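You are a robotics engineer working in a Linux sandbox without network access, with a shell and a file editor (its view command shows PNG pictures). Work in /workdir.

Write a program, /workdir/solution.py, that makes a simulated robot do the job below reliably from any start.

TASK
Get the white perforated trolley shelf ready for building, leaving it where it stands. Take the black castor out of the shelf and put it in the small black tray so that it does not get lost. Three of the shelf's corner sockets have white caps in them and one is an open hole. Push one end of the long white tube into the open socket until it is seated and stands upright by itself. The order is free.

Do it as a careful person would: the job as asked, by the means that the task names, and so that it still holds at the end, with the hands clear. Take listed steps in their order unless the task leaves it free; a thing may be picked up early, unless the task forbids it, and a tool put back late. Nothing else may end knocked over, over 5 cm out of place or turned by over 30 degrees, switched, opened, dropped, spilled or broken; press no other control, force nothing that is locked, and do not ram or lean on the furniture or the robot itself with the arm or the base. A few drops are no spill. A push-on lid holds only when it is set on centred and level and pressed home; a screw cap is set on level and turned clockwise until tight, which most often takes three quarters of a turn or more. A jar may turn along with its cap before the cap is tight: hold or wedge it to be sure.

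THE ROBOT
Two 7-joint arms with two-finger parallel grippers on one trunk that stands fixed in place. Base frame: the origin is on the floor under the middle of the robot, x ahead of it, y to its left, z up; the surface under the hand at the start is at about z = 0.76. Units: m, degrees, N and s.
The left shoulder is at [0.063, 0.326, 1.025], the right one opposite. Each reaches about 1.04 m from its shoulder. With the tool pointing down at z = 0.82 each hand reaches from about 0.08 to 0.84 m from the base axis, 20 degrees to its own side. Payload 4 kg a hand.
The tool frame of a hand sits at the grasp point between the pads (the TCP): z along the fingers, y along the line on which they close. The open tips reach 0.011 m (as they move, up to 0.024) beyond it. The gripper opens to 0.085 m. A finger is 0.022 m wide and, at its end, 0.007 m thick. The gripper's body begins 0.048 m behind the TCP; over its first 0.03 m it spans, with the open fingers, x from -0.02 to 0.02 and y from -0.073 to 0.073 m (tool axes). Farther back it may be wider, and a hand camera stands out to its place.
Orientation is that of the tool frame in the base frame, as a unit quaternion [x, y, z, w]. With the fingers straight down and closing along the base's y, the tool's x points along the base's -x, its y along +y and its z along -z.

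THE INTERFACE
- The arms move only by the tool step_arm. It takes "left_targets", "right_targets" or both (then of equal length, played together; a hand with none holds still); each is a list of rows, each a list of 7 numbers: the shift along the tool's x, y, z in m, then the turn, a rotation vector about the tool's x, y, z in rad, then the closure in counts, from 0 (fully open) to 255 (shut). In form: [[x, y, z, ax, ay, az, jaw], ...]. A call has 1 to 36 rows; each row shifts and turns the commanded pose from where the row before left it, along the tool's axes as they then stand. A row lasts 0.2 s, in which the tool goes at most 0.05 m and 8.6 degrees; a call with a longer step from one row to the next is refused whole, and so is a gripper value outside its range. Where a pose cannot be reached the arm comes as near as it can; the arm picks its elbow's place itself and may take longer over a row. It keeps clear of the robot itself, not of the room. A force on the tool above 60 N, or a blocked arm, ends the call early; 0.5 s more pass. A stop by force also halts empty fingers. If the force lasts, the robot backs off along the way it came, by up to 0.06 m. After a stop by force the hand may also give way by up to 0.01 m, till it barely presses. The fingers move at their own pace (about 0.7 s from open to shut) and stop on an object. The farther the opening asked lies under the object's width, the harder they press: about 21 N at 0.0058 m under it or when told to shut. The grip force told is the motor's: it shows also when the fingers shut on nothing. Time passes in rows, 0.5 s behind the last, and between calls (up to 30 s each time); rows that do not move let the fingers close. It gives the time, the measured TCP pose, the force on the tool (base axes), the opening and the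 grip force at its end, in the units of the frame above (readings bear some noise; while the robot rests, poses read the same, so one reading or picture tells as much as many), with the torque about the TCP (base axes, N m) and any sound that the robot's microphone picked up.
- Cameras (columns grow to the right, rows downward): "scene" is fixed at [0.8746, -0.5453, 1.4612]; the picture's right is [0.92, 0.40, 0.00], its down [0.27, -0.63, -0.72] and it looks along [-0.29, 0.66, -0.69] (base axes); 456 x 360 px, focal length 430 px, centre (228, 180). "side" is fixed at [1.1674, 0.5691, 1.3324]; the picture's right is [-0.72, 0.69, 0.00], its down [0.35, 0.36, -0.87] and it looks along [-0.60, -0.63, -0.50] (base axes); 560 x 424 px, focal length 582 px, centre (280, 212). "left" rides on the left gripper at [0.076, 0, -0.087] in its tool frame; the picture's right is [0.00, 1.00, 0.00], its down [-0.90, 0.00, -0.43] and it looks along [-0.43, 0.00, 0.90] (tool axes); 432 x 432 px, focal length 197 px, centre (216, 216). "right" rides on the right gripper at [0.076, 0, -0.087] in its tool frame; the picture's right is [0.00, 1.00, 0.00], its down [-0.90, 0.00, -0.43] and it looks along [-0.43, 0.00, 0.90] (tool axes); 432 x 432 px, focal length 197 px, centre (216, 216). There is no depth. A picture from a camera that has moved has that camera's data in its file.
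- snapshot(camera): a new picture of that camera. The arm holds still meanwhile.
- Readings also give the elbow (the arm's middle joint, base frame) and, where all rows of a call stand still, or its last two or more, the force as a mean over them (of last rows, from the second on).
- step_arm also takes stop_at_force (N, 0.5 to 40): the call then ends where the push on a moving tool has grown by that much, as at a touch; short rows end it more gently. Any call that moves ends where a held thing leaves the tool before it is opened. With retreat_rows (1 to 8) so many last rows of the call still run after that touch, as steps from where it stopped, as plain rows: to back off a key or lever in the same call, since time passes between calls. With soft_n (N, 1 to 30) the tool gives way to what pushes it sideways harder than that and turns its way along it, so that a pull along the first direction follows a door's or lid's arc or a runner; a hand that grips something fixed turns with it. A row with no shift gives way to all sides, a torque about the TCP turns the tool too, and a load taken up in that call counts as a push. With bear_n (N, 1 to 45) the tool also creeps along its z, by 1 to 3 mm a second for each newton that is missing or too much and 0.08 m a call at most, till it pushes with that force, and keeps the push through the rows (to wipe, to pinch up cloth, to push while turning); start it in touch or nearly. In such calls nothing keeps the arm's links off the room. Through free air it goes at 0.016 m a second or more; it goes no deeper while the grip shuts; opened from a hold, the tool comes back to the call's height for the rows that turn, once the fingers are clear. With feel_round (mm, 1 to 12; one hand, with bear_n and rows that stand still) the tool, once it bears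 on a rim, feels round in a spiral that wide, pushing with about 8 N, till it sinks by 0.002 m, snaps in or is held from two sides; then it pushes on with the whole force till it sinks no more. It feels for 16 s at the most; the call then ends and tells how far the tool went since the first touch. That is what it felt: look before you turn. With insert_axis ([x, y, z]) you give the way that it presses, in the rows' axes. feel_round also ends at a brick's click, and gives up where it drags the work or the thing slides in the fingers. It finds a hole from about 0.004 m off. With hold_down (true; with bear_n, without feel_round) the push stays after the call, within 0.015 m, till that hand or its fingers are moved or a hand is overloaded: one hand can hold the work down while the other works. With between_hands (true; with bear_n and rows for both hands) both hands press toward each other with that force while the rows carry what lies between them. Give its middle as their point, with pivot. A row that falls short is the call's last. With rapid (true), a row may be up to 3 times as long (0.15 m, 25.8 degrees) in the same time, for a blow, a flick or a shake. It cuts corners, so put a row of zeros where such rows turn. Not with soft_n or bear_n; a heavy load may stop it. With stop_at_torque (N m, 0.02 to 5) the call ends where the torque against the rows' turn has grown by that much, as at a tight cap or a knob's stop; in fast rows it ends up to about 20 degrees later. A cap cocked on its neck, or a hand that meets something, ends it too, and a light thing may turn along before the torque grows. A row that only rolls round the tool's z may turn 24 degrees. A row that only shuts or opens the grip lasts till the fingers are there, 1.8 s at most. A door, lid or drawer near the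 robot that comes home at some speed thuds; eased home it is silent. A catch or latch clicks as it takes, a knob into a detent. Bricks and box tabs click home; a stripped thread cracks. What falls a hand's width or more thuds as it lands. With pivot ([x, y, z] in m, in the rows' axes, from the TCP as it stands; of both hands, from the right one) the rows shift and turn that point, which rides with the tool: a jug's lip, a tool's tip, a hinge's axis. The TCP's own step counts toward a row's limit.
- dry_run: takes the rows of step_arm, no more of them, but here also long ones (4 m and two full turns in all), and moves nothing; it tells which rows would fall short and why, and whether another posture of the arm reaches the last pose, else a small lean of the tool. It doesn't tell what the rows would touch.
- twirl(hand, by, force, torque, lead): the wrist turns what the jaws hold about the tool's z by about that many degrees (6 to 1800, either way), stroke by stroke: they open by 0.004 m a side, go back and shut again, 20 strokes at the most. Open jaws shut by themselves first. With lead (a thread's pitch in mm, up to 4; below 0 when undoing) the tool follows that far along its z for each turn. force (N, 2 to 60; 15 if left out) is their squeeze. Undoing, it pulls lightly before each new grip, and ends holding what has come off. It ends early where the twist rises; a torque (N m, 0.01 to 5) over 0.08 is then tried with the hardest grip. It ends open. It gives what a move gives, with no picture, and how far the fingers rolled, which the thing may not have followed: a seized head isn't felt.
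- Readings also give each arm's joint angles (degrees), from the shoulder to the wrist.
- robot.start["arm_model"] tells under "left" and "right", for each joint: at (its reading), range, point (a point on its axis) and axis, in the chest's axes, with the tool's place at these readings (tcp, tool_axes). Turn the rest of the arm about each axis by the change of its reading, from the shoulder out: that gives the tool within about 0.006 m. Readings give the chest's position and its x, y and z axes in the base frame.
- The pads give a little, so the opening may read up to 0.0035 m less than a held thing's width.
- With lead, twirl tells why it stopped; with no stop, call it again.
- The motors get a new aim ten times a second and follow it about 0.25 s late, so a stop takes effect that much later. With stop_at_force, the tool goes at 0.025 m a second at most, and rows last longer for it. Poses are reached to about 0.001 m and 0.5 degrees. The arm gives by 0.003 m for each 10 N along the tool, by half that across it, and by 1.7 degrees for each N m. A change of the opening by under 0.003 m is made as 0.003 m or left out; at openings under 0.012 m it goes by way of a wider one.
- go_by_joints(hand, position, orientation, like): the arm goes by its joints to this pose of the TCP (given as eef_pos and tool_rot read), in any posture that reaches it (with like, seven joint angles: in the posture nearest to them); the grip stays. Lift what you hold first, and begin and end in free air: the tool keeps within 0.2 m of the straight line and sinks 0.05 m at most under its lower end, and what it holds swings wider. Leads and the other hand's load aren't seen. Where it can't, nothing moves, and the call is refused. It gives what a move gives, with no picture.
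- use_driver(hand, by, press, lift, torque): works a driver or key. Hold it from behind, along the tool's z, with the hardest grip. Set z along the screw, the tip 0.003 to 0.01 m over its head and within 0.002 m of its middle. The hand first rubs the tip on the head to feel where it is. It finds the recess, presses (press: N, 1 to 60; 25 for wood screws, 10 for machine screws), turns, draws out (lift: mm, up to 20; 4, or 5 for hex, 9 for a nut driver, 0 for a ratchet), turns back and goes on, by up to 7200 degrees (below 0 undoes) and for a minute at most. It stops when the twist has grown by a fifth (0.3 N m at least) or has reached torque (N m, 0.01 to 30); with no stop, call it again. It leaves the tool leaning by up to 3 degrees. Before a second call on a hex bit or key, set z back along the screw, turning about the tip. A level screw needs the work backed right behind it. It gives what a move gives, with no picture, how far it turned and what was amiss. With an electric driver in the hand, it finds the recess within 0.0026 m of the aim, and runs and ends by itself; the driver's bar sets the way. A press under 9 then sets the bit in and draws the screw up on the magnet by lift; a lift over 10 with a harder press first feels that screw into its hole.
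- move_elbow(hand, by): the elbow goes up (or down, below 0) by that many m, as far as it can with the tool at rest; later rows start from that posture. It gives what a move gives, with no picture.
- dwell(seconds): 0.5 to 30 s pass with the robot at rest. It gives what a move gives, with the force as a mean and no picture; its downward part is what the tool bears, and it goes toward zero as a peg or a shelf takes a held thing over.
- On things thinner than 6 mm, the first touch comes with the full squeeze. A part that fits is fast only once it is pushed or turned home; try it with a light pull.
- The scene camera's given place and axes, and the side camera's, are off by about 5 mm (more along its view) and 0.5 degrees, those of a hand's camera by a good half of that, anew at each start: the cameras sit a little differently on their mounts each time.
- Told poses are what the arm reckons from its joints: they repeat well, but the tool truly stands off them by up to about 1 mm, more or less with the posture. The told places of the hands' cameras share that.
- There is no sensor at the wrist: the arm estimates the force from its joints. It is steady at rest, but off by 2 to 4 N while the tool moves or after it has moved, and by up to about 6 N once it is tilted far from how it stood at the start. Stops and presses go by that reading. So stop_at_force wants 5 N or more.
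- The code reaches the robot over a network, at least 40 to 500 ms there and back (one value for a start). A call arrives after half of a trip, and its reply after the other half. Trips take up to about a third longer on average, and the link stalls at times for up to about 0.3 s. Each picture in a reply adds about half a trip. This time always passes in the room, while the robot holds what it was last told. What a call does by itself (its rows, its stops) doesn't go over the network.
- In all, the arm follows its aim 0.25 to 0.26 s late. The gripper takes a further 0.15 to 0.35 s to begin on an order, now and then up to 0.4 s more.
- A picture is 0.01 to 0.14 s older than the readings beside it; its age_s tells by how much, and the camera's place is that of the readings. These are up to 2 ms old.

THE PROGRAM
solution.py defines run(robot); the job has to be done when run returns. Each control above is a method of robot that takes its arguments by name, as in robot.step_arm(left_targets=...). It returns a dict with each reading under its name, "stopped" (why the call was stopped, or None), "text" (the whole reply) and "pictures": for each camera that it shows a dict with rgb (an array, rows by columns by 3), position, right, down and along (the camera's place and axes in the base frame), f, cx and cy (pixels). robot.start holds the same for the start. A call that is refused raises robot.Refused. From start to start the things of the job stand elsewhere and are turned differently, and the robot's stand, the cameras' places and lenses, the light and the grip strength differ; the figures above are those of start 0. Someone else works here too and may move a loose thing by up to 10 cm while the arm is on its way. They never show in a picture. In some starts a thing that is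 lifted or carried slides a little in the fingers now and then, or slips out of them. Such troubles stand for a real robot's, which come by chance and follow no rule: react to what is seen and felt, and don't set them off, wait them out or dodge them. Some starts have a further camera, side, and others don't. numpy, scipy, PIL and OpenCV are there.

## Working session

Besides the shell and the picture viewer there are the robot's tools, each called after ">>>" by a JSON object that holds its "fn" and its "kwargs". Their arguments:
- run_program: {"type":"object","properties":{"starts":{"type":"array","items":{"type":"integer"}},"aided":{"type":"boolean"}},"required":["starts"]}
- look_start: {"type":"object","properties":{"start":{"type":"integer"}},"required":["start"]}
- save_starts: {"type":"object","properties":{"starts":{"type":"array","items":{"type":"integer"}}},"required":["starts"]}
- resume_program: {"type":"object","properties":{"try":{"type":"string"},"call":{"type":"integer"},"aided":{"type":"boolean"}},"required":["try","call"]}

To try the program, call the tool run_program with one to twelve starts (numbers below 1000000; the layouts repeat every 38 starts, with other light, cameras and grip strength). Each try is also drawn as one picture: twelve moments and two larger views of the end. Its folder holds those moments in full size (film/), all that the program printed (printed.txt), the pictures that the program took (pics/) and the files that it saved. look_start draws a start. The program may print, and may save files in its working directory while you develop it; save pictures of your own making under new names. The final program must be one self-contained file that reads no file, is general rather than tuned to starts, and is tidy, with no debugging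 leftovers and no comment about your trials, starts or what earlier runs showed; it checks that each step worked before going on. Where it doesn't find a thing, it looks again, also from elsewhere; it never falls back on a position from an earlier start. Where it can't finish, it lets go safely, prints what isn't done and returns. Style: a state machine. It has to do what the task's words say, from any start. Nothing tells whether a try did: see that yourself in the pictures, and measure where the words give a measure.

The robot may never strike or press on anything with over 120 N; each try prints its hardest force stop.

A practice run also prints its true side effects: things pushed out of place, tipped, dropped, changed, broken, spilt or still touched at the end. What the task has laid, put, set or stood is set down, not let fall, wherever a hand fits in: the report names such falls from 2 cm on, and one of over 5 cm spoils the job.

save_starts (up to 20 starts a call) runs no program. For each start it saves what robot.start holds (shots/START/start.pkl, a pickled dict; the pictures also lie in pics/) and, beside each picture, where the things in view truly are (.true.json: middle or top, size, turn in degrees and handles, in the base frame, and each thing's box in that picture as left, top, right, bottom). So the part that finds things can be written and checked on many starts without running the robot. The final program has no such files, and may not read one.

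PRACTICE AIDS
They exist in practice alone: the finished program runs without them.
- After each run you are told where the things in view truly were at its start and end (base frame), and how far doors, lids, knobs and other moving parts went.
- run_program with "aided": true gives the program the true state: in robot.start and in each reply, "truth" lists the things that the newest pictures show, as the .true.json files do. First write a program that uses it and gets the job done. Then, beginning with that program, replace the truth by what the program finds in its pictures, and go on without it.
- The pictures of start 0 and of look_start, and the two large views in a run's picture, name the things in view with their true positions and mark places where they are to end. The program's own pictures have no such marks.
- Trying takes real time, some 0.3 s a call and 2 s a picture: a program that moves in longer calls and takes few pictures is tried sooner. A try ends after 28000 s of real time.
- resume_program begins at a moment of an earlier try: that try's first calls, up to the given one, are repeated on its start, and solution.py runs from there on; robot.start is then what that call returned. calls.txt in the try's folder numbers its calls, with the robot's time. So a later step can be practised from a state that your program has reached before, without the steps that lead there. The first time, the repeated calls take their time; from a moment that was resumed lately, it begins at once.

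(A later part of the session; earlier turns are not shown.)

```bash
cd /workdir; cat dev/vision.py
```

```text
"""Put the castor in the small tray and stand the tube in the shelf's open socket.

Things are found with the hand cameras and looked at again from close by before
each grip and each placing. The tube is steered over the socket by two cameras
at right angles: that of the hand that holds it and that of the other hand.
Units are m, degrees and N; places are in the base frame.
"""
import collections
import enum
import itertools
from dataclasses import dataclass

import cv2
import numpy as np
from scipy import ndimage
from scipy.spatial.transform import Rotation

# ----------------------------------------------------------------------------
# Sizes of the things
# ----------------------------------------------------------------------------
TABLE_Z = 0.76
WORK_CENTRE = np.array([0.72, 0.0, 0.0])  # the part of the table that is searched
WORK_HALF = 0.52

RIM_Z = TABLE_Z + 0.034                   # top of the shelf's walls and sockets
SHELF_HALF = np.array([0.148, 0.0875])    # middle of the rim, along and across
SOCKET_HALF = np.array([0.140, 0.079])
SOCKET_RADIUS = 0.007
SOCKET_DEPTH = 0.016
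TUBE_RADIUS = 0.006
TUBE_LENGTH = 0.245
TRAY_HALF = 0.046
TRAY_MID_Z = TABLE_Z + 0.012
WHEEL_Z = TABLE_Z + 0.019                 # the castor's axle when it lies
STEM_Z = TABLE_Z + 0.011

UP = np.array([0.0, 0.0, 1.0])
CORNERS = np.array([(-1, -1), (-1, 1), (1, -1), (1, 1)])


def unit(v):
    return v / np.linalg.norm(v)


def heading(degrees):
    a = np.radians(degrees)
    return np.array([np.cos(a), np.sin(a), 0.0])


def azimuth(v):
    return float(np.degrees(np.arctan2(v[1], v[0])))


def wrap(degrees):
    return (degrees + 180.0) % 360.0 - 180.0


def angle(a, b):
    return float(np.degrees(np.arctan2(np.linalg.norm(np.cross(a, b)), a @ b)))


def at_height(point, z):
    return np.array([point[0], point[1], z])


def apart(a, b):
    """Distance between two points as seen from above."""
    return float(np.hypot(a[0] - b[0], a[1] - b[1]))


def span(half, step):
    n = int(round(half / step))
    return np.arange(-n, n + 1) * step


# ----------------------------------------------------------------------------
# Pictures
# ----------------------------------------------------------------------------
class View:
    """A hand camera's picture as log brightness; what the hands cover is NaN."""

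    def __init__(self, picture, fingertip, hidden=()):
        self.origin = np.asarray(picture["position"], float)
        self.axes = np.array([picture["right"], picture["down"], picture["along"]], float)
        self.f = picture["f"]
        self.centre = np.array([picture["cx"], picture["cy"]]) - 0.5
        grey = np.asarray(picture["rgb"], np.float32).mean(axis=2)
        self.tone = np.log(grey + 8.0)
        covered = np.zeros(grey.shape, np.uint8)
        covered[int(self.project(fingertip)[0][1]):] = 1
        for point, radius in hidden:
            pixel, depth = self.project(point)
            if depth > radius:
                cv2.circle(covered, tuple(int(c) for c in pixel), int(self.f * radius / depth), 1, -1)
        self.tone[covered > 0] = np.nan

    def project(self, points):
        local = (np.asarray(points) - self.origin) @ self.axes.T
        depth = np.maximum(local[..., 2:], 1e-3)
        return self.centre + self.f * local[..., :2] / depth, local[..., 2]

    def sample(self, points):
        pixels, _ = self.project(points)
        values = ndimage.map_coordinates(self.tone, [pixels[..., 1].ravel(), pixels[..., 0].ravel()],
                                         order=1, cval=np.nan)
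        return values.reshape(pixels.shape[:-1])

    def slide_to(self, points, z):
        """The points at height z that lie on the same lines of sight."""
        rays = points - self.origin
        return self.origin + rays * (z - self.origin[2]) / rays[..., 2:]


class Plan:
    """A view redrawn on a level square: rows run along x, columns along y."""

    def __init__(self, view, centre, z, half, step):
        self.step = step
        self.centre = at_height(centre, z)
        ticks = span(half, step)
        self.points = self.centre + np.stack(np.meshgrid(ticks, ticks, [0.0], indexing="ij"), -1)[:, :, 0]
        self.tone = view.sample(self.points)
        self.seen = np.isfinite(self.tone)

    def turned(self, image, yaw):
        """The image with its rows running along the heading yaw."""
        middle = (image.shape[0] - 1) / 2
        warp = cv2.getRotationMatrix2D((middle, middle), -yaw, 1.0)
        return cv2.warpAffine(image, warp, image.shape, borderValue=np.nan)

    def place(self, index, yaw=0.0):
        along, across = (np.array(index) - (self.tone.shape[0] - 1) / 2) * self.step
        return self.centre + along * heading(yaw) + across * heading(yaw + 90)

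    def within(self, radius):
        return np.linalg.norm(self.points - self.centre, axis=-1) <= radius

    def black(self):
        """Where it is far darker than the light table or shelf."""
        light = np.percentile(self.tone[self.seen], 80) if self.seen.any() else 0.0
        return np.nan_to_num(self.tone, nan=light) < light - 0.85

    def dark_spots(self, size):
        """How much darker than their surroundings the spots up to this size are."""
        tone = cv2.GaussianBlur(np.nan_to_num(self.tone), (0, 0), 1.0)
        return cv2.morphologyEx(tone, cv2.MORPH_BLACKHAT, disc(size / self.step)) * self.seen


def disc(pixels):
    return cv2.getStructuringElement(cv2.MORPH_ELLIPSE, (int(round(pixels)) | 1,) * 2)


def closed(mask, pixels):
    return cv2.morphologyEx(mask.astype(np.uint8), cv2.MORPH_CLOSE, disc(pixels)) > 0


def shifted(image, by, axis):
    """image[i + by] along an axis."""
    return np.roll(image, -int(round(by)), axis)


def box_mean(image, rows, columns):
    size = (int(round(columns)) | 1, int(round(rows)) | 1)
    return cv2.blur(np.nan_to_num(image).astype(np.float32), size, borderType=cv2.BORDER_CONSTANT)


def smooth_along(image, pixels, axis):
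    """Running mean along one axis; NaN wherever it takes in something unseen."""
    size = (pixels, 1) if axis == 0 else (1, pixels)
    mean = box_mean(image, *size)
    mean[box_mean(~np.isfinite(image), *size) > 1e-3] = np.nan
    return mean


def peak(score):
    return np.unravel_index(np.argmax(score), score.shape)


def best(candidates, least=-np.inf):
    """The candidate with the highest score, if that is high enough."""
    return max((c for c in candidates if c.score >= least), key=lambda c: c.score, default=None)


# ----------------------------------------------------------------------------
# The shelf and its open socket
# ----------------------------------------------------------------------------
@dataclass
class Shelf:
    centre: np.ndarray
    yaw: float
    score: float
    socket: np.ndarray = None

    def corners(self):
        return [self.centre + a * heading(self.yaw) + b * heading(self.yaw + 90) for a, b in SOCKET_HALF * CORNERS]

    def outside(self, points):
        """How far points lie outside the rim; below 0 inside it."""
        axes = np.array([heading(self.yaw), heading(self.yaw + 90)])
        return (np.abs((points - self.centre) @ axes.T) - SHELF_HALF).max(axis=-1)


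def shelf_score(plan, holes, yaw):
    """For each place, how clearly a light rim runs round it, with a hole in one corner."""
    long, short = SHELF_HALF / plan.step
    image = plan.turned(plan.tone, yaw)
    sides = []
    for axis, offset, size in ((1, short, (1.8 * long, 1)), (0, long, (1, 1.8 * short))):
        streaks = smooth_along(image, 15, 1 - axis)
        line = 2 * streaks - shifted(streaks, 2, axis) - shifted(streaks, -2, axis)
        line = ndimage.maximum_filter1d(box_mean(np.tanh(line / 0.2), *size), 3, axis)
        sides += [shifted(line, offset, axis), shifted(line, -offset, axis)]
    holes = np.nan_to_num(plan.turned(holes, yaw))
    hole = np.maximum.reduce([shifted(shifted(holes, a, 0), b, 1) for a, b in SOCKET_HALF * CORNERS / plan.step])
    score = (sum(sides) / 4 + np.minimum.reduce(sides)) / 2 + 0.3 * hole
    return cv2.blur(cv2.dilate(score, disc(5)), (3, 3))


def find_shelf(views):
    """The shelf on which the views agree, with the one socket that is open."""
    plans = [Plan(view, WORK_CENTRE, RIM_Z, WORK_HALF, 0.002) for view in views]
    holes = [cv2.dilate(np.tanh(plan.dark_spots(0.018) / 0.5), disc(5)) for plan in plans]

    def fit(yaw):
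        score = np.mean([shelf_score(plan, spots, yaw) for plan, spots in zip(plans, holes)], axis=0)
        index = peak(score)
        return Shelf(plans[0].place(index, yaw), yaw, float(score[index]))

    rough = best(map(fit, np.arange(0.0, 180.0, 2.0)))
    shelf = best(map(fit, rough.yaw + span(1.5, 0.5)), least=0.7)
    if shelf is None:
        return None

    def darkness(corner):
        patches = [Plan(view, corner, RIM_Z, 0.03, 0.002) for view in views]
        return max(patch.dark_spots(0.018)[patch.within(0.009)].max() for patch in patches)

    corners = shelf.corners()
    dark = [darkness(corner) for corner in corners]
    shelf.socket = corners[int(np.argmax(dark))]
    return shelf if max(dark) > max(0.35, 1.5 * sorted(dark)[-2]) else None


def find_hole(view, guess, reach):
    """The middle of an open socket's mouth within reach of guess."""
    plan = Plan(view, guess, RIM_Z, reach + 0.010, 0.00025)
    slopes = np.gradient(cv2.GaussianBlur(plan.tone, (0, 0), 1.5))
    directions = [heading(degrees) for degrees in range(0, 360, 10)]
    score = np.zeros(plan.tone.shape)
    for outward in directions:
        rise = np.nan_to_num(np.tanh((slopes[0] * outward[0] + slopes[1] * outward[1]) / 0.05))
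        offset = outward * (SOCKET_RADIUS - 0.0003) / plan.step
        score += shifted(shifted(rise, offset[0], 0), offset[1], 1) / len(directions)
    score[~plan.within(reach)] = -1.0
    index = peak(cv2.GaussianBlur(score, (0, 0), 1.0))
    return plan.place(index) if score[index] > 0.55 else None


# ----------------------------------------------------------------------------
# The black things: tray and castor
# ----------------------------------------------------------------------------
@dataclass
class Tray:
    centre: np.ndarray
    yaw: float
    score: float = 0.0


@dataclass
class Castor:
    wheel: np.ndarray
    stem: float     # heading from the wheel to the stem
    width: float    # of the wheel, across that heading


def black_blobs(plan, bridge):
    """The black patches that lie wholly in sight, each as a mask with its points."""
    labels, _ = ndimage.label(closed(plan.black(), bridge / plan.step))
    for number, box in enumerate(ndimage.find_objects(labels), 1):
        box = tuple(slice(max(s.start - 6, 0), s.stop + 6) for s in box)
        blob = ndimage.binary_fill_holes(labels[box] == number)
        if plan.seen[box][ndimage.binary_dilation(blob, iterations=2)].all():
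            yield blob, plan.points[box]


def tray_masks(view, tray):
    """Round a tray: what is in sight, what of that is black, and how far each place is outside its outline."""
    plan = Plan(view, tray.centre, TRAY_MID_Z, 0.12, 0.002)
    corners = np.array([tray.centre + a * heading(tray.yaw) + b * heading(tray.yaw + 90) + c * UP
                        for a, b in (TRAY_HALF - 0.002) * CORNERS for c in (-0.012, 0.012)])
    pixels = (view.slide_to(corners, TRAY_MID_Z) - plan.points[0, 0])[:, 1::-1] / plan.step
    outline = np.zeros(plan.tone.shape, np.uint8)
    cv2.fillConvexPoly(outline, cv2.convexHull(np.round(pixels).astype(np.int32)), 1)
    outside = (ndimage.distance_transform_edt(1 - outline) - ndimage.distance_transform_edt(outline)) * plan.step
    black = ndimage.binary_fill_holes(closed(plan.black(), 5) | ~plan.seen) & plan.seen
    return plan.seen, black, outside


def tray_match(view, tray):
    """How well the black fills a tray's outline, from 0 to 1."""
    _, black, outside = tray_masks(view, tray)
    black &= outside < 0.012
    return float((black & (outside < 0)).sum() / (black | (outside < 0)).sum())


def tray_is_there(view, tray):
    """Whether the part of the tray that shows past the fingers lies where it should."""
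    seen, black, outside = tray_masks(view, tray)
    inner = seen & (outside < -0.006)
    labels, _ = ndimage.label(black)
    blob = np.isin(labels, labels[inner & black])
    return (blob & inner).sum() > 0.3 * inner.sum() and (outside[blob] > 0.012).mean() < 0.05


def find_tray(views):
    """The tray: a black blob with the outline of a flat square box."""
    trays = []
    for view in views:
        plan = Plan(view, WORK_CENTRE, TRAY_MID_Z, WORK_HALF, 0.002)
        for blob, points in black_blobs(plan, 0.010):
            if 0.006 < blob.sum() * plan.step ** 2 < 0.018:
                for yaw in np.arange(0.0, 90.0, 7.5):
                    tray = Tray(points[blob].mean(axis=0), yaw)
                    tray.score = tray_match(view, tray)
                    trays.append(tray)
    return best(trays, least=0.75)


def tray_is_filled(view, tray):
    """Whether something breaks up the tray's smooth floor."""
    plan = Plan(view, tray.centre, TRAY_MID_Z, 0.05, 0.001)
    return plan.dark_spots(0.015)[plan.within(0.024)].mean() > 0.06


def find_castor(views, near, radius):
    """The black blob with a thick wheel and a thin stem that lies nearest to a place."""
    castors = []
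    for view in views:
        plan = Plan(view, near, WHEEL_Z, radius + 0.05, 0.001)
        for blob, points in black_blobs(plan, 0.004):
            if not 650 < blob.sum() < 2000 or max(blob.shape) > 90:
                continue
            thick = cv2.morphologyEx(blob.astype(np.uint8), cv2.MORPH_OPEN, disc(19)) > 0
            thin, count = ndimage.label(blob & ~ndimage.binary_dilation(thick, iterations=2))
            if thick.sum() < 450 or count == 0:
                continue
            wheel = points[thick].mean(axis=0)
            stem = points[thin == 1 + np.argmax(np.bincount(thin.ravel())[1:])].mean(axis=0)
            stem = azimuth(view.slide_to(stem, STEM_Z) - wheel)
            if apart(wheel, near) < radius:
                castors.append(Castor(wheel, stem, float(np.ptp(points[thick] @ heading(stem + 90)))))
    return min(castors, key=lambda castor: apart(castor.wheel, near), default=None)


# ----------------------------------------------------------------------------
# The tube
# ----------------------------------------------------------------------------
@dataclass
class Line:
    point: np.ndarray
    axis: np.ndarray
    score: float = 0.0

    def at(self, distance):
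        return self.point + distance * self.axis


def find_tube(views, shelf, around=WORK_CENTRE, half=WORK_HALF):
    """A lying tube, by its middle: a light bar of known length, alike on both sides."""
    return best((find_bar(view, shelf, around, half) for view in views), least=0.4)


def locate_tube(views, shelf, expected):
    """The tube in space, from a view on either side of where it is expected."""
    bars = [find_tube([view], shelf, expected.point, 0.25) for view in views]
    if any(bar is None or abs(bar.axis @ expected.axis) < 0.94 for bar in bars):
        return None
    normals = [sight_normal(view, trace_tube(view, bar, (-0.1, 0.1), (0.004, 0.004)))
               for view, bar in zip(views, bars)]
    axis = unit(np.cross(*normals))
    axis *= np.sign(axis @ expected.axis)
    offsets = [normal @ view.origin for normal, view in zip(normals, views)]
    middle = expected.point
    for _ in range(2):
        level = np.mean([view.slide_to(bar.point, middle[2]) for view, bar in zip(views, bars)], axis=0)
        middle = np.linalg.solve([*normals, axis], [*offsets, axis @ level])
    tube = Line(middle, axis)
    ends = [find_tube_end(view, tube, TUBE_LENGTH / 2 - 0.025, TUBE_LENGTH / 2 + 0.025) for view in views]
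    if None not in ends and np.ptp(ends) < 0.008:
        tube.point = tube.at(np.mean(ends) - TUBE_LENGTH / 2)
    heights = [tube.at(end * TUBE_LENGTH / 2)[2] - TABLE_Z - TUBE_RADIUS for end in (-1, 1)]
    if max(np.abs(heights)) < 0.012:
        return Line(at_height(tube.point, TABLE_Z + TUBE_RADIUS), heading(azimuth(axis)))
    return tube if -0.015 < min(heights) < 0.05 and max(heights) < 0.12 else None


def find_bar(view, shelf, around, half):
    plan = Plan(view, around, TABLE_Z + TUBE_RADIUS, half, 0.002)
    length = TUBE_LENGTH / plan.step
    walls = np.any([np.abs(shelf.outside(view.slide_to(plan.points, z))) < 0.007
                    for z in np.linspace(TABLE_Z, RIM_Z, 3)], axis=0).astype(np.float32)

    def fit(yaw):
        image = smooth_along(plan.turned(plan.tone, yaw), 7, 0)
        middle = smooth_along(image, 3, 1)
        left, right = (np.minimum(shifted(image, 3 * s, 1), shifted(image, 4 * s, 1)) for s in (-1, 1))
        bar = np.clip(np.tanh((middle - np.maximum(left, right)) / 0.08), -0.2, 1.0)
        beyond = box_mean(np.nan_to_num(np.maximum(bar, 0), nan=0.5), 15, 1)
        beyond = shifted(beyond, length / 2 + 14, 0) + shifted(beyond, -length / 2 - 14, 0)
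        unlike = np.abs(box_mean(np.clip(shifted(middle, 12, 1) - shifted(middle, -12, 1), -0.4, 0.4), length, 1))
        score = box_mean(bar * (1 - plan.turned(walls, yaw)), length, 1) - 0.3 * beyond - unlike
        index = peak(score)
        return Line(plan.place(index, yaw), heading(yaw), float(score[index]))

    rough = best(map(fit, np.arange(0.0, 180.0, 1.5)))
    return best(map(fit, azimuth(rough.axis) + span(1.0, 0.5)))


class Strip:
    """A view redrawn on a band that lies along a line and faces the camera."""

    STEP_ALONG = 0.001
    STEP_ACROSS = 0.00025

    def __init__(self, view, line, first, last, half):
        self.normal = sight_normal(view, line)
        self.along = np.arange(first, last, self.STEP_ALONG)
        self.across = span(half, self.STEP_ACROSS)
        grey = np.exp(view.sample(line.at(self.along[:, None, None]) + self.across[:, None] * self.normal))
        self.grey = grey / np.median(grey[np.isfinite(grey)]) if np.isfinite(grey).any() else grey

    def edge_pairs(self):
        """How clearly two edges show a tube's width apart, round each place."""
        streaks = smooth_along(self.grey, 5, 0)
        slope = np.nan_to_num(np.abs(shifted(streaks, 2, 1) - shifted(streaks, -2, 1)))
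        slope[:, :2] = slope[:, -2:] = 0.0
        edges = np.sqrt(np.minimum(slope, 0.25) / 0.25)
        radius = TUBE_RADIUS / self.STEP_ACROSS
        left, right = shifted(edges, radius, 1), shifted(edges, -radius, 1)
        return (left + right) / 4 + np.minimum(left, right) / 2


def sight_normal(view, line):
    """The normal of the plane through a camera and a line."""
    return unit(np.cross(line.axis, line.point - view.origin))


def trace_tube(view, line, stretch, slack):
    """Fit the tube's two edges over a stretch of a line, whose ends may each be off by a slack.

    The line that is returned keeps the given one's distance from the camera.
    """
    first, last = stretch
    for slack, step in ((slack, 0.0005), ((0.0015, 0.0015), 0.000125)):
        strip = Strip(view, line, first, last, max(slack) + TUBE_RADIUS + 0.002)
        share = np.linspace(0, 1, len(strip.along))
        starts, ends = np.meshgrid(span(slack[0], step), span(slack[1], step), indexing="ij")
        columns = (starts[..., None] * (1 - share) + ends[..., None] * share - strip.across[0]) / strip.STEP_ACROSS
        rows = np.broadcast_to(np.arange(len(share)), columns.shape)
        score = ndimage.map_coordinates(strip.edge_pairs(), [rows, columns], order=1).mean(axis=-1)
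        index = peak(score)
        start = line.at(first) + starts[index] * strip.normal
        axis = unit(line.at(last) + ends[index] * strip.normal - start)
        line = Line(start - first * axis, axis, float(score[index]))
    return line


def find_tube_end(view, line, nearest, farthest):
    """How far along a traced line the tube ends."""
    strip = Strip(view, line, nearest - 0.02, farthest + 0.02, 0.012)
    sides = ndimage.uniform_filter1d(strip.edge_pairs()[:, np.abs(strip.across) < 0.0006].max(axis=1), 15)
    core = np.nan_to_num(strip.grey[:, np.abs(strip.across) < 0.0035].mean(axis=1), nan=1.0)
    cut = np.sqrt(np.minimum(np.abs(np.roll(core, 1) - np.roll(core, -1)), 0.25) / 0.25)
    score = np.roll(sides, 10) - np.roll(sides, -10) + 0.7 * (cut - np.roll(ndimage.uniform_filter1d(cut, 15), 11))
    score[(strip.along < nearest) | (strip.along > farthest)] = -1.0
    index = int(np.argmax(score))
    sight = unit(line.at(strip.along[index]) - view.origin) @ line.axis
    bulge = 0.9 * TUBE_RADIUS * abs(sight) / np.sqrt(1 - sight ** 2)
    return strip.along[index] - bulge if score[index] > 0.4 else None
```

```bash
cd /workdir; head -c 28000 dev/job.py
```

```text
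# ----------------------------------------------------------------------------
# Moving
# ----------------------------------------------------------------------------
CAMERA = np.array([0.076, 0.0, -0.087])      # places in a hand's tool frame
WHEEL_GRIP = np.array([-0.003, 0.0, 0.014])
TUBE_GRIP = np.array([-0.002, 0.0, 0.0205])
CAMERA_DIP = 25.5                            # how far the camera looks in toward the fingers
FULLY_OPEN = 0.0852
ELBOW_UP = [0, 20, -20, 100, 10, 40, -30]    # a posture with room to move every way


class Trouble(Exception):
    """A step did not work; the message tells what was seen or felt."""


@dataclass
class Pose:
    position: np.ndarray
    rotation: np.ndarray

    @classmethod
    def aimed(cls, yaw, pitch, tool_point, place):
        """Fingers along a heading and pitched down from it, with a point of the tool at a place."""
        ahead, dip = heading(yaw), np.radians(pitch)
        z = ahead * np.cos(dip) - UP * np.sin(dip)
        x = ahead * np.sin(dip) + UP * np.cos(dip)
        rotation = np.column_stack([x, np.cross(z, x), z])
        return cls(place - rotation @ tool_point, rotation)

    @classmethod
    def watching(cls, target, yaw, pitch, height, lead=18.0):
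        """The camera at a height over a target, which shows by lead degrees above the picture's middle."""
        back = height / np.tan(np.radians(pitch + CAMERA_DIP - lead))
        return cls.aimed(yaw, pitch, CAMERA, target + height * UP - back * heading(yaw))

    def __add__(self, shift):
        return Pose(self.position + shift, self.rotation)

    def point(self, tool_point):
        return self.position + self.rotation @ tool_point

    def turned(self, start, end, pivot):
        """Turned about a pivot so that the direction start becomes end."""
        turn = Rotation.from_rotvec(np.cross(start, end) / np.sinc(angle(start, end) / 180)).as_matrix()
        return Pose(pivot + turn @ (self.position - pivot), turn @ self.rotation)


class Arm:
    MOST_ROWS = 36

    def __init__(self, robot, side):
        self.robot = robot
        self.side = side
        self.outward = 1 if side == "left" else -1
        self.shoulder = np.array([0.063, 0.326 * self.outward, 1.025])
        self.jaw = 0
        self.held = None    # the width of what it holds
        self.read(robot.start)

    def read(self, reply):
        self.pose = Pose(np.array(reply[self.side + "_eef_pos"], float),
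                         Rotation.from_quat(reply[self.side + "_tool_rot"]).as_matrix())
        self.force = np.array(reply[self.side + "_wrist_force"], float)
        self.width = reply[self.side + "_grip_width"]
        if self.held and self.width < 0.5 * self.held:
            self.held = None
            raise Trouble(f"the {self.side} hand has lost what it held")

    def rows(self, path, step=np.inf, turn=np.inf):
        """Rows that lead from the present pose through the poses of a path."""
        rows = []
        for start, end in zip([self.pose, *path], path):
            shift = end.position - start.position
            spin = Rotation.from_matrix(start.rotation.T @ end.rotation).as_rotvec()
            count = int(np.ceil(max(1, np.linalg.norm(shift) / step, np.degrees(np.linalg.norm(spin)) / turn)))
            for i in range(count):
                axes = start.rotation @ Rotation.from_rotvec(spin * i / count).as_matrix()
                rows.append([*(axes.T @ shift / count).tolist(), *(spin / count).tolist(), self.jaw])
        return rows

    def reaches(self, *path):
        try:
            reply = self.robot.dry_run(**{self.side + "_targets": self.rows(path)})
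        except self.robot.Refused:
            return False
        return "fall short" not in reply["text"]

    def play(self, rows, **options):
        """Play rows, then rest; gives the reason if they were stopped."""
        rows = rows + [[0, 0, 0, 0, 0, 0, self.jaw]] * 2
        for first in range(0, len(rows), self.MOST_ROWS):
            reply = self.robot.step_arm(**{self.side + "_targets": rows[first:first + self.MOST_ROWS]}, **options)
            self.read(reply)
            if reply["stopped"]:
                return reply["stopped"]
        return None

    def move(self, *path, step=0.03):
        """Follow a path through free air."""
        stopped = self.play(self.rows(path, step, 6.0))
        if stopped or np.linalg.norm(self.pose.position - path[-1].position) > 0.015:
            raise Trouble(f"the {self.side} hand did not get to its place: {stopped}")

    def feel(self, *path, step=0.001, force=6):
        """Follow a path slowly; tells whether it ended early at a touch."""
        return bool(self.play(self.rows(path, step, 6.0), stop_at_force=force))

    def jump(self, pose):
        """Go to a pose high over the table by the joints; tells whether it got there."""
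        try:
            self.read(self.robot.go_by_joints(
                hand=self.side, position=pose.position.tolist(), like=ELBOW_UP,
                orientation=Rotation.from_matrix(pose.rotation).as_quat().tolist()))
        except self.robot.Refused:
            if self.reaches(pose):
                self.move(pose)
        return np.linalg.norm(self.pose.position - pose.position) < 0.02

    def open(self, width):
        self.held = None
        self.jaw = int(np.clip(round((1 - width / FULLY_OPEN) * 255), 0, 255))
        self.play([])

    def grip(self, thinnest, thickest):
        self.jaw = 255
        self.play([])
        if not thinnest < self.width < thickest:
            raise Trouble(f"the {self.side} fingers shut to {self.width:.4f} m")
        self.held = self.width

    def look(self, hidden=()):
        reach = 0.024 - 0.013 * (self.width / FULLY_OPEN) ** 2
        picture = self.robot.snapshot(camera=self.side)["pictures"][self.side]
        return View(picture, self.pose.point(np.array([0.013, 0.0, reach])), hidden)

    def bulk(self):
        """Balls that enclose the hand."""
        return [(self.pose.point(-back * UP), 0.075) for back in (0.02, 0.09, 0.16, 0.23)]

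    def bearing(self, place):
        return azimuth(place - self.shoulder)

    def lookout(self, x, y):
        return Pose.aimed(-8 * self.outward, 56, CAMERA, np.array([x, y, TABLE_Z + 0.41]))

    def step_aside(self):
        self.jump(self.lookout(0.42, 0.36 * self.outward))


class Survey:
    """Looks over the table with the free hands, from one place after another."""

    STATIONS = [(0.475, {"left": 0.12, "right": -0.18}),
                (0.60, {"left": 0.16, "right": -0.24}),
                (0.52, {"left": 0.32, "right": -0.36}),
                (0.38, {"left": 0.14, "right": -0.16})]

    def __init__(self, arms, first=0):
        self.arms = arms
        self.stations = itertools.islice(itertools.cycle(self.STATIONS), first, first + len(self.STATIONS))
        self.seen = []

    def find(self, name, finder, *arguments):
        for index in itertools.count():
            if index == len(self.seen):
                station = next(self.stations, None)
                if station is None:
                    raise Trouble(f"the {name} is not to be seen")
                self.seen.append(self.look_from(*station))
            found = finder(self.seen[index], *arguments) if self.seen[index] else None
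            if found is not None:
                return found

    def look_from(self, x, ys):
        hidden = [ball for arm in self.arms if arm.held for ball in arm.bulk()]
        arrived = [arm for arm in self.arms if not arm.held and arm.jump(arm.lookout(x, ys[arm.side]))]
        return [arm.look(hidden) for arm in arrived]


# ----------------------------------------------------------------------------
# Plans
# ----------------------------------------------------------------------------
@dataclass
class CastorPlan:
    """The fingers close across the wheel; the stem swings down when it is lifted."""

    arm: Arm
    pitch: float
    stem_ahead: bool    # the stem points away from the hand

    CARRY_Z = TABLE_Z + 0.10

    def pick_yaw(self, castor):
        return castor.stem if self.stem_ahead else castor.stem + 180

    def watch_castor(self, castor):
        return Pose.watching(castor.wheel, self.pick_yaw(castor), self.pitch, 0.19, lead=12)

    def grasp(self, castor):
        return Pose.aimed(self.pick_yaw(castor), self.pitch, WHEEL_GRIP, castor.wheel)

    def watch_tray(self, tray):
        return Pose.watching(tray.centre, self.arm.bearing(tray.centre), self.pitch, 0.22)

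    def lay_down(self, place, yaw):
        """From over a place: the stem's tip is set down, and the wheel swung down beside it."""
        fold = heading(yaw if self.stem_ahead else yaw + 180)
        return [Pose.aimed(yaw, self.pitch, WHEEL_GRIP, at_height(place, z) + along * fold)
                for along, z in ((-0.021, self.CARRY_Z), (-0.021, WHEEL_Z + 0.038), (-0.021, WHEEL_Z + 0.028),
                                 (0.004, WHEEL_Z + 0.017), (0.012, WHEEL_Z + 0.003))]

    def works(self, castor, tray):
        grasp = self.grasp(castor)
        laying = self.lay_down(tray.centre, self.arm.bearing(tray.centre))
        return self.arm.reaches(self.watch_castor(castor), grasp + 0.05 * UP, grasp, grasp + 0.08 * UP,
                                self.watch_tray(tray), *laying)


@dataclass
class TubePlan:
    """The tube is taken from above and turned end down, with the hand's camera under the hand."""

    arm: Arm
    tube: Line         # as it lies; its axis points to the end that goes into the socket
    approach: float    # heading of the fingers at the socket
    radius: float      # how far from the shoulder the tube is turned

    REACH = 0.09       # from the grip to that end
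    PITCH = 70.0
    STAGE_Z = RIM_Z + 0.04 + REACH

    def grip_point(self):
        return self.tube.at(TUBE_LENGTH / 2 - self.REACH)

    def watch_tube(self):
        yaw = azimuth(self.tube.axis)
        pose = Pose.watching(self.tube.point, yaw, 58, 0.25, lead=22)
        return [pose + side * heading(yaw + 90) for side in (-0.07, 0.07)]

    def grasp(self):
        slope = 90 - angle(self.tube.axis, UP)
        return Pose.aimed(azimuth(self.tube.axis), self.PITCH - slope, TUBE_GRIP, self.grip_point())

    def turning(self):
        """From over the place where the tube lay until it hangs upright."""
        yaw, outward = azimuth(self.tube.axis), self.arm.outward
        start = at_height(self.grip_point(), max(RIM_Z + 0.05, self.grip_point()[2] + 0.04))
        place = start - max(apart(start, self.arm.shoulder) - self.radius, 0) * heading(self.arm.bearing(start))
        spin = outward * ((outward * (self.approach + 180 - yaw) + 60) % 360 - 60)
        return [Pose.aimed(yaw, self.PITCH, TUBE_GRIP, start)] + [
            Pose.aimed(yaw + share * spin, self.PITCH + share * 90, TUBE_GRIP,
                       place + np.sin(share * np.pi / 2) * (self.STAGE_Z - place[2]) * UP)
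            for share in np.linspace(0, 1, 9)]

    def stage(self, socket):
        return Pose.aimed(self.approach + 180, self.PITCH + 90, TUBE_GRIP, at_height(socket, self.STAGE_Z))

    def works(self, socket):
        grasp, stage = self.grasp(), self.stage(socket)
        return self.arm.reaches(*self.watch_tube(), grasp + 0.06 * UP, grasp, *self.turning(),
                                stage, stage + -0.075 * UP)


# ----------------------------------------------------------------------------
# The job
# ----------------------------------------------------------------------------
class State(enum.Enum):
    """Each state is carried out by the method of Job that bears its name."""

    CHOOSE = enum.auto()
    FIND_CASTOR = enum.auto()
    TAKE_CASTOR = enum.auto()
    CARRY_CASTOR = enum.auto()
    LAY_CASTOR = enum.auto()
    CHECK_TRAY = enum.auto()
    FIND_TUBE = enum.auto()
    TAKE_TUBE = enum.auto()
    TURN_TUBE = enum.auto()
    FIND_SOCKET = enum.auto()
    BRING_TUBE = enum.auto()
    ALIGN_TUBE = enum.auto()
    ENTER_SOCKET = enum.auto()
    SEAT_TUBE = enum.auto()
    CHECK_TUBE = enum.auto()
    RECOVER = enum.auto()
    DONE = enum.auto()


class Job:
    PICKS = 6       # how often a thing is looked for and picked up
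    REPEATS = 6     # how often one step may come round during one pick
    HOVER = 0.019   # of the tube's end over the socket, for the last look
    PROBES = 0.0015 * np.array([(0, 0, 0), (0, 0, 0), (1, 0, 0), (-1, 0, 0), (0, 1, 0), (0, -1, 0)])

    def __init__(self, robot):
        self.robot = robot
        self.arms = [Arm(robot, "right"), Arm(robot, "left")]
        self.visits = collections.Counter()
        self.picks = collections.Counter()
        self.castor_stowed = False
        self.tube_standing = False
        self.seated = False
        self.shelf = self.tray = self.castor = None
        self.plan = None
        self.hanging = None     # the held tube's axis in the tool frame, toward its lower end
        self.reach = None       # from the grip to that end
        self.rim_touch = None   # height of the TCP at which that end is level with the rim

    def run(self):
        state = State.CHOOSE
        while state is not State.DONE:
            self.visits[state] += 1
            try:
                if self.visits[state] > self.REPEATS:
                    raise Trouble("it has been tried too often")
                state = getattr(self, state.name.lower())()
            except (Trouble, self.robot.Refused) as trouble:
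                print(f"{state.name}: {trouble}")
                state = State.DONE if self.visits[State.RECOVER] > 2 else State.RECOVER
        print("The castor is in the tray." if self.castor_stowed else "NOT DONE: the castor is not in the tray.")
        print("The tube stands in the socket." if self.tube_standing else "NOT DONE: the tube is not in the socket.")

    def other(self, arm):
        return self.arms[arm is self.arms[0]]

    def nearest_first(self, place):
        return sorted(self.arms, key=lambda arm: apart(arm.shoulder, place))

    def choose(self):
        self.visits.clear()
        if not self.castor_stowed and self.picks["castor"] < self.PICKS:
            self.picks["castor"] += 1
            return State.FIND_CASTOR
        if self.picks["tube"] < self.PICKS:
            self.picks["tube"] += 1
            return State.FIND_TUBE
        return State.DONE

    def survey(self, thing):
        """A fresh survey; after two failed picks it begins at another station."""
        for arm in self.arms:
            if not arm.held and arm.jaw:
                arm.open(FULLY_OPEN)
        return Survey(self.arms, first=max(self.picks[thing] - 2, 0))

    # The castor -------------------------------------------------------------

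    def find_castor(self):
        survey = self.survey("castor")
        self.shelf = survey.find("shelf", find_shelf)
        self.tray = survey.find("tray", find_tray)
        try:
            self.castor = survey.find("castor", find_castor, self.shelf.centre, 0.45)
        except Trouble as trouble:
            print(trouble)
            self.plan = CastorPlan(self.nearest_first(self.tray.centre)[0], 45, False)
            return State.CHECK_TRAY
        self.plan_castor()
        self.other(self.plan.arm).step_aside()
        return State.TAKE_CASTOR

    def plan_castor(self):
        for pitch, arm, stem_ahead in itertools.product((55, 45, 35), self.nearest_first(self.tray.centre),
                                                        (False, True)):
            plan = CastorPlan(arm, pitch, stem_ahead)
            facing = abs(wrap(plan.pick_yaw(self.castor) - arm.bearing(self.castor.wheel))) < 100
            if facing and plan.works(self.castor, self.tray):
                self.plan = plan
                return
        raise Trouble("no hand reaches both the castor and the tray")

    def take_castor(self):
        plan, arm, expected = self.plan, self.plan.arm, self.castor
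        arm.move(plan.watch_castor(expected))
        castor = find_castor([arm.look()], expected.wheel, 0.04)
        if castor is None or abs(wrap(castor.stem - expected.stem)) > 40:
            raise Trouble("the castor does not lie where it did")
        self.castor = castor
        grasp = plan.grasp(castor)
        arm.open(castor.width + 0.024)
        arm.move(grasp + 0.045 * UP)
        if arm.feel(grasp, step=0.004, force=8) and arm.pose.position[2] > grasp.position[2] + 0.006:
            raise Trouble("the fingers met something above the castor")
        arm.grip(0.016, 0.048)
        arm.move(grasp + (plan.CARRY_Z - WHEEL_Z) * UP, step=0.015)
        return State.CARRY_CASTOR

    def carry_castor(self):
        plan, arm = self.plan, self.plan.arm
        arm.move(plan.watch_tray(self.tray), step=0.025)
        tray = find_tray([arm.look()])
        if tray is None:
            print("The tray is not where it was.")
            self.tray = self.survey("castor").find("tray", find_tray)
            self.other(arm).step_aside()
            return State.CARRY_CASTOR
        moved = apart(tray.centre, self.tray.centre) > 0.03
        self.tray = tray
        return State.CARRY_CASTOR if moved else State.LAY_CASTOR

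    def lay_castor(self):
        arm = self.plan.arm
        laying = self.plan.lay_down(self.tray.centre, arm.bearing(self.tray.centre))
        lying = self.lower_castor(laying)
        if not lying or not tray_is_there(arm.look(), self.tray):
            print("The castor did not come to lie in the tray.")
            arm.move(arm.pose + (laying[0].position[2] - arm.pose.position[2]) * UP, step=0.015)
            return State.CARRY_CASTOR
        self.let_go_of_castor()
        return State.CHECK_TRAY

    def lower_castor(self, laying):
        """Tells whether the wheel came down to the height at which it lies."""
        arm = self.plan.arm
        arm.move(*laying[:2], step=0.02)
        if not arm.feel(*laying[2:], step=0.003, force=8):
            arm.feel(laying[-1] + -0.010 * UP, force=5)
        return arm.pose.position[2] < laying[-1].position[2] + 0.009

    def let_go_of_castor(self):
        arm = self.plan.arm
        arm.open(arm.width + 0.016)
        arm.move(arm.pose + 0.06 * UP, step=0.015)

    def check_tray(self):
        arm = self.plan.arm
        arm.move(self.plan.watch_tray(self.tray))
        view = arm.look()
        tray = find_tray([view])
        self.castor_stowed = tray is not None and tray_is_filled(view, tray)
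        if not self.castor_stowed:
            raise Trouble("the castor does not show in the tray")
        arm.move(arm.pose + 0.10 * UP)
        return State.CHOOSE

    # The tube ---------------------------------------------------------------

    def find_tube(self):
        survey = self.survey("tube")
        self.shelf = survey.find("shelf with an open socket", find_shelf)
        self.plan_tube(survey.find("tube", find_tube, self.shelf))
        self.other(self.plan.arm).step_aside()
        return State.TAKE_TUBE

    def plan_tube(self, tube):
        socket = self.shelf.socket
        for arm in self.nearest_first(socket):
            handy = heading(arm.bearing(tube.point) + 45 * arm.outward)
            axes = sorted((tube.axis, -tube.axis), key=lambda axis: -axis @ handy)
            for axis, swing, radius in itertools.product(axes, (20, 40, 0), (0.62, 0.52)):
                plan = TubePlan(arm, Line(tube.point, axis), arm.bearing(socket) - swing * arm.outward, radius)
                if plan.works(socket):
                    self.plan = plan
                    return
        raise Trouble("no hand can take the tube to the socket")

    def take_tube(self):
        plan, arm = self.plan, self.plan.arm
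        views = []
        for pose in plan.watch_tube():
            arm.move(pose)
            views.append(arm.look())
        tube = locate_tube(views, self.shelf, plan.tube)
        if tube is None or apart(tube.point, plan.tube.point) > 0.05:
            raise Trouble("the tube does not lie where it did")
        plan.tube = tube
        grasp = plan.grasp()
        arm.open(0.036)
        arm.move(grasp + 0.06 * UP, grasp + 0.035 * UP, step=0.02)
        if arm.feel(grasp + 0.008 * UP, step=0.004, force=8) or arm.feel(grasp + -0.008 * UP):
            if arm.pose.position[2] > grasp.position[2] + 0.006:
                raise Trouble("the fingers met something above the tube")
            arm.move(arm.pose + 0.001 * UP)
        arm.grip(0.008, 0.016)

        self.hanging = arm.pose.rotation.T @ tube.axis
        view = arm.look()
        line = trace_tube(view, self.held_tube(), (0.025, 0.06), (0.006, 0.008))
        self.reach = find_tube_end(view, line, plan.REACH - 0.025, plan.REACH + 0.03)
        if self.reach is None:
            arm.open(0.036)
            raise Trouble("the tube's end does not show at the right distance from the fingers")
        return State.TURN_TUBE

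    def held_tube(self):
        """The held tube from the grip toward its lower end, as far as it is known."""
        pose = self.plan.arm.pose
        return Line(pose.point(TUBE_GRIP), pose.rotation @ self.hanging)

    def turn_tube(self):
        self.plan.arm.move(*self.plan.turning(), step=0.02)
        return State.BRING_TUBE

    def find_socket(self):
        arm = self.plan.arm
        self.withdraw(self.other(arm))
        arm.move(self.plan.turning()[-1], step=0.02)
        self.shelf = self.survey("tube").find("shelf with an open socket", find_shelf)
        self.other(arm).step_aside()
        return State.BRING_TUBE

    def bring_tube(self):
        plan, arm, socket = self.plan, self.plan.arm, self.shelf.socket
        stage = plan.stage(socket) + (self.reach - plan.REACH) * UP
        if not arm.reaches(stage):
            raise Trouble("the socket is out of reach")
        arm.move(stage, step=0.02)
        watcher = self.other(arm)
        for between in (90, 100, 110, 120, 75, 130, 60):
            pose = Pose.watching(socket, plan.approach + between * arm.outward, 30, 0.14, lead=8.5)
            if watcher.reaches(pose + 0.10 * UP, pose):
                watcher.move(pose + 0.10 * UP, pose)
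                return State.ALIGN_TUBE
        raise Trouble("the other hand finds no place from which to watch the socket")

    def align_tube(self):
        """Bring the tube upright over the socket, as both cameras see it."""
        arm = self.plan.arm
        guesses, radius = [self.shelf.socket] * 2, 0.02
        for _ in range(8):
            views = [arm.look(), self.other(arm).look()]
            holes = [find_hole(view, guess, radius) for view, guess in zip(views, guesses)]
            if any(hole is None for hole in holes):
                print("The socket is not where it was.")
                return State.FIND_SOCKET
            guesses, radius = holes, 0.008
            held = self.held_tube()
            lines = [trace_tube(view, held, (0.025, self.reach - 0.01), (0.008, 0.018)) for view in views]
            if min(line.score for line in lines) < 0.45:
                raise Trouble("the tube does not show under the fingers")

            normals = np.array([sight_normal(view, line) for view, line in zip(views, lines)])
            misses = [normal @ (hole - view.origin) for normal, hole, view in zip(normals, holes, views)]
            shift = np.append(np.linalg.solve(normals[:, :2], misses), 0.0)
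            axis = unit(np.cross(*normals))
            axis *= -np.sign(axis[2])
            self.hanging = arm.pose.rotation.T @ axis
            drop = self.measure_drop(views[0], lines[0], holes[0] - shift)
            gap = drop - self.reach

            tilted = angle(axis, -UP) > 1.2
            if not tilted and np.linalg.norm(shift) < 0.0007 and gap < self.HOVER + 0.004:
                self.rim_touch = arm.pose + shift + -gap * UP
                return State.ENTER_SOCKET
            pose = arm.pose.turned(axis, -UP, held.point + drop * axis) if tilted else arm.pose
            arm.move(pose + shift, pose + shift + (self.HOVER - gap) * UP, step=0.006)
        raise Trouble("the tube does not come to hang over the socket")

    def measure_drop(self, view, line, level):
        """How far the rim lies along the tube from the grip; measures the tube's reach anew."""
        ray = level - view.origin
        drop = np.linalg.lstsq(np.column_stack([line.axis, -ray]), view.origin - line.point, rcond=None)[0][0]
        end = find_tube_end(view, line, self.reach - 0.015, min(self.reach + 0.025, drop - 0.008))
        self.reach = end or self.reach
        return drop

    def enter_socket(self):
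        arm, start = self.plan.arm, self.plan.arm.pose
        target = self.rim_touch + self.PROBES[self.visits[State.ENTER_SOCKET] - 1]
        arm.move(target + 0.008 * UP, step=0.004)
        if arm.feel(target + -0.010 * UP) and self.depth() < 0.005:
            print("The tube met the socket's rim.")
            arm.move(start, step=0.004)
            return State.ALIGN_TUBE
        return State.SEAT_TUBE

    def depth(self):
        return self.rim_touch.position[2] - self.plan.arm.pose.position[2]

    def seat_tube(self):
        """Push until the tube bears hard on the socket's bottom, or slides in the fingers."""
        arm = self.plan.arm
        arm.play([])
        resting, entered = arm.force[2], self.depth()
        asked = push = 0.0
        while push < 26 and self.depth() < SOCKET_DEPTH + 0.010 and asked < 0.045:
            arm.play(arm.rows([arm.pose + -0.004 * UP], 0.001))
            asked += 0.004
            push = max(push, arm.force[2] - resting)
        arm.play(arm.rows([arm.pose + (asked - self.depth() + entered) * UP], 0.003))
        if push < 6:
            print("Nothing bore the tube's end.")
            arm.move(self.rim_touch + self.HOVER * UP, step=0.004)
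            return State.ALIGN_TUBE
        self.seated = push > 14
        return State.CHECK_TUBE

    def check_tube(self):
        """Let go, and see from both sides whether the tube stands upright by itself."""
        arm, gripped, tube = self.plan.arm, self.plan.arm.pose, self.held_tube()
        foot = tube.at((tube.point[2] - RIM_Z) / -tube.axis[2])
        arm.open(0.05)
        arm.move(gripped + (0.02 * UP - 0.05 * heading(self.plan.approach)), step=0.01)
        lines = [trace_tube(hand.look(), Line(foot, UP), (0.008, 0.075), (0.010, 0.014)) for hand in self.arms]
        if np.mean([line.score for line in lines]) < 0.5:
            raise Trouble("the tube has not stayed in the socket")
        self.tube_standing = self.seated and all(angle(line.axis, UP) < 4 for line in lines if line.score > 0.5)
        if not self.tube_standing and self.visits[State.CHECK_TUBE] < 3:
            print("The tube is not seated upright yet.")
            arm.move(gripped + 0.006 * UP, step=0.01)
            arm.grip(0.008, 0.016)
            self.rim_touch = arm.pose + (SOCKET_DEPTH - 0.004) * UP
            return State.SEAT_TUBE
        for hand in self.arms:
            self.withdraw(hand)
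        return State.DONE

    # Getting out of trouble -------------------------------------------------

    def withdraw(self, arm):
        """Take an empty hand up and back the way that its fingers point."""
        back = -0.08 * arm.pose.rotation[:, 2] * (1, 1, 0)
        rise = max(TABLE_Z + 0.24 - arm.pose.position[2], 0.0) * UP
        for path in ((arm.pose + (back + 0.4 * rise), arm.pose + (back + rise)), (arm.pose + rise,)):
            if arm.reaches(*path):
                arm.move(*path)
                return

    def recover(self):
        """Set down what a hand still holds, and take the hands up."""
        for arm in sorted(self.arms, key=lambda hand: bool(hand.held)):
            if arm.held and isinstance(self.plan, CastorPlan):
                self.put_castor_back()
            elif arm.held:
                self.put_tube_back()
            elif arm.pose.position[2] < RIM_Z + 0.02:
                arm.open(max(arm.width + 0.012, 0.03))
                arm.move(
```

```bash
cd /workdir; tail -c +27900 dev/job.py; cat dev/data.py dev/s3.py dev/margins.py
```

```text
n[2] < RIM_Z + 0.02:
                arm.open(max(arm.width + 0.012, 0.03))
                arm.move(arm.pose + 0.06 * UP, step=0.015)
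            self.withdraw(arm)
        return State.CHOOSE

    def put_castor_back(self):
        arm = self.plan.arm
        laying = self.plan.lay_down(self.castor.wheel, self.plan.pick_yaw(self.castor))
        arm.move(arm.pose + max(laying[0].position[2] - arm.pose.position[2], 0.0) * UP)
        self.lower_castor(laying)
        self.let_go_of_castor()

    def put_tube_back(self):
        arm, turning = self.plan.arm, self.plan.turning()
        reached = int(np.argmax([np.trace(pose.rotation.T @ arm.pose.rotation) for pose in turning]))
        arm.move(arm.pose + max(turning[reached].position[2] - arm.pose.position[2], 0.0) * UP,
                 *turning[reached::-1], step=0.02)
        arm.feel(self.plan.grasp() + -0.004 * UP, step=0.003)
        arm.open(0.036)
        arm.move(arm.pose + 0.06 * UP, step=0.015)


def run(robot):
    Job(robot).run()
import pickle, glob, numpy as np, cv2, json, os
np.set_printoptions(precision=4, suppress=True, linewidth=160)
def runs(pat='runs/00[89]_*'):
    for d in sorted(glob.glob(pat)):
        try: yield d, pickle.load(open(d+'/views.pkl','rb'))
        except FileNotFoundError: pass
def truth(v,name):
    for t in v['truth'] or []:
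        if t['name']==name or (name=='socket' and name in t['name']): return t
def mkview(v):
    from vision import View, Rotation
    s=v['cam']; rd=v['read']; w=rd[s+'_grip_width']
    tip=np.array(rd[s+'_eef_pos'])+Rotation.from_quat(rd[s+'_tool_rot']).as_matrix()@[0.013,0,0.024-0.013*(w/0.085)**2]
    return View(v['pic'],tip)
def sheet(ims,n,path,sc=1):
    ims=[cv2.resize(i,None,fx=sc,fy=sc,interpolation=cv2.INTER_CUBIC if sc>1 else cv2.INTER_AREA) for i in ims]
    ims=[np.dstack([i]*3) if i.ndim==2 else i for i in ims]
    H=max(i.shape[0] for i in ims); W=max(i.shape[1] for i in ims)
    o=np.zeros((H*((len(ims)+n-1)//n),W*n,3),np.uint8)
    for i,im in enumerate(ims): o[(i//n)*H:(i//n)*H+im.shape[0],(i%n)*W:(i%n)*W+im.shape[1]]=im
    cv2.imwrite(path,o[:,:,::-1])
def logviews(d,state):
    from vision import View
    return [View(v['pic'],v['tip'],v['hidden']) for v in pickle.load(open(d+'/log.pkl','rb')) if v.get('state')==state]
def notes(d,state,name):
    import vision; from numpy import array
    ns=dict(vars(vision),array=array)
    return [eval(v['note'][2],ns) for v in pickle.load(open(d+'/log.pkl','rb')) if 'note' in v and v['note'][:2]==(state,name)]
import sys; sys.path.insert(0,'dev')
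from data import *
# usage: s3.py ncols scale rows run:state:index ...
n=int(sys.argv[1]); sc=float(sys.argv[2]); rows=int(sys.argv[3]); ims=[]
for a in sys.argv[4:]:
    r,st,ix=a.split(':'); d=sorted(glob.glob(f'runs/*_start{r}'))[-1] if '_' not in r else 'runs/'+r
    V=[v for v in pickle.load(open(d+'/log.pkl','rb')) if v.get('state')==st]
    for i in (range(len(V)) if ix=='*' else map(int,ix.split(','))):
        im=V[i]['pic']['rgb'][:rows].copy(); cv2.putText(im,f'{r} {st} {i}',(5,20),0,0.6,(255,0,0),2); ims.append(im)
sheet(ims,n,'dev/g.png',sc)
import sys,glob,re
for d in sorted(glob.glob(sys.argv[1])):
    t=open(d+'/detail.txt').read()
    sc=lambda n:[round(float(x),2) for x in re.findall(n+r' \w+\(.*?score=([\d.]+)',t)]
    seat=t[t.rfind('seat_tube'):t.rfind('check_tube')]
    F=[float(re.search(r'F\[.*?(-?[\d.]+) *\]',l).group(1)) for l in seat.split('\n') if 'F[' in l]
    Z=[float(re.search(r'\[.*?([\d.]+) *\]',l).group(1)) for l in seat.split('\n') if 'F[' in l]
    g=re.findall(r'g([\d.]+)',seat)
    print(d[-3:],'sh',sc('find_shelf'),'tr',sc('find_tray'),[round(float(x),2) for x in re.findall(r'tray_match ([\d.]+)',t)],'tu',sc('find_tube'),'trace',min(sc('trace_tube')[1:] or [0]),'end',[x[:5] for x in re.findall(r'find_tube_end (\S+)',t)],'g',g[:1],'F',[round(f) for f in F],'dz',round((Z[0]-min(Z))*1000,1) if Z else None)
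```

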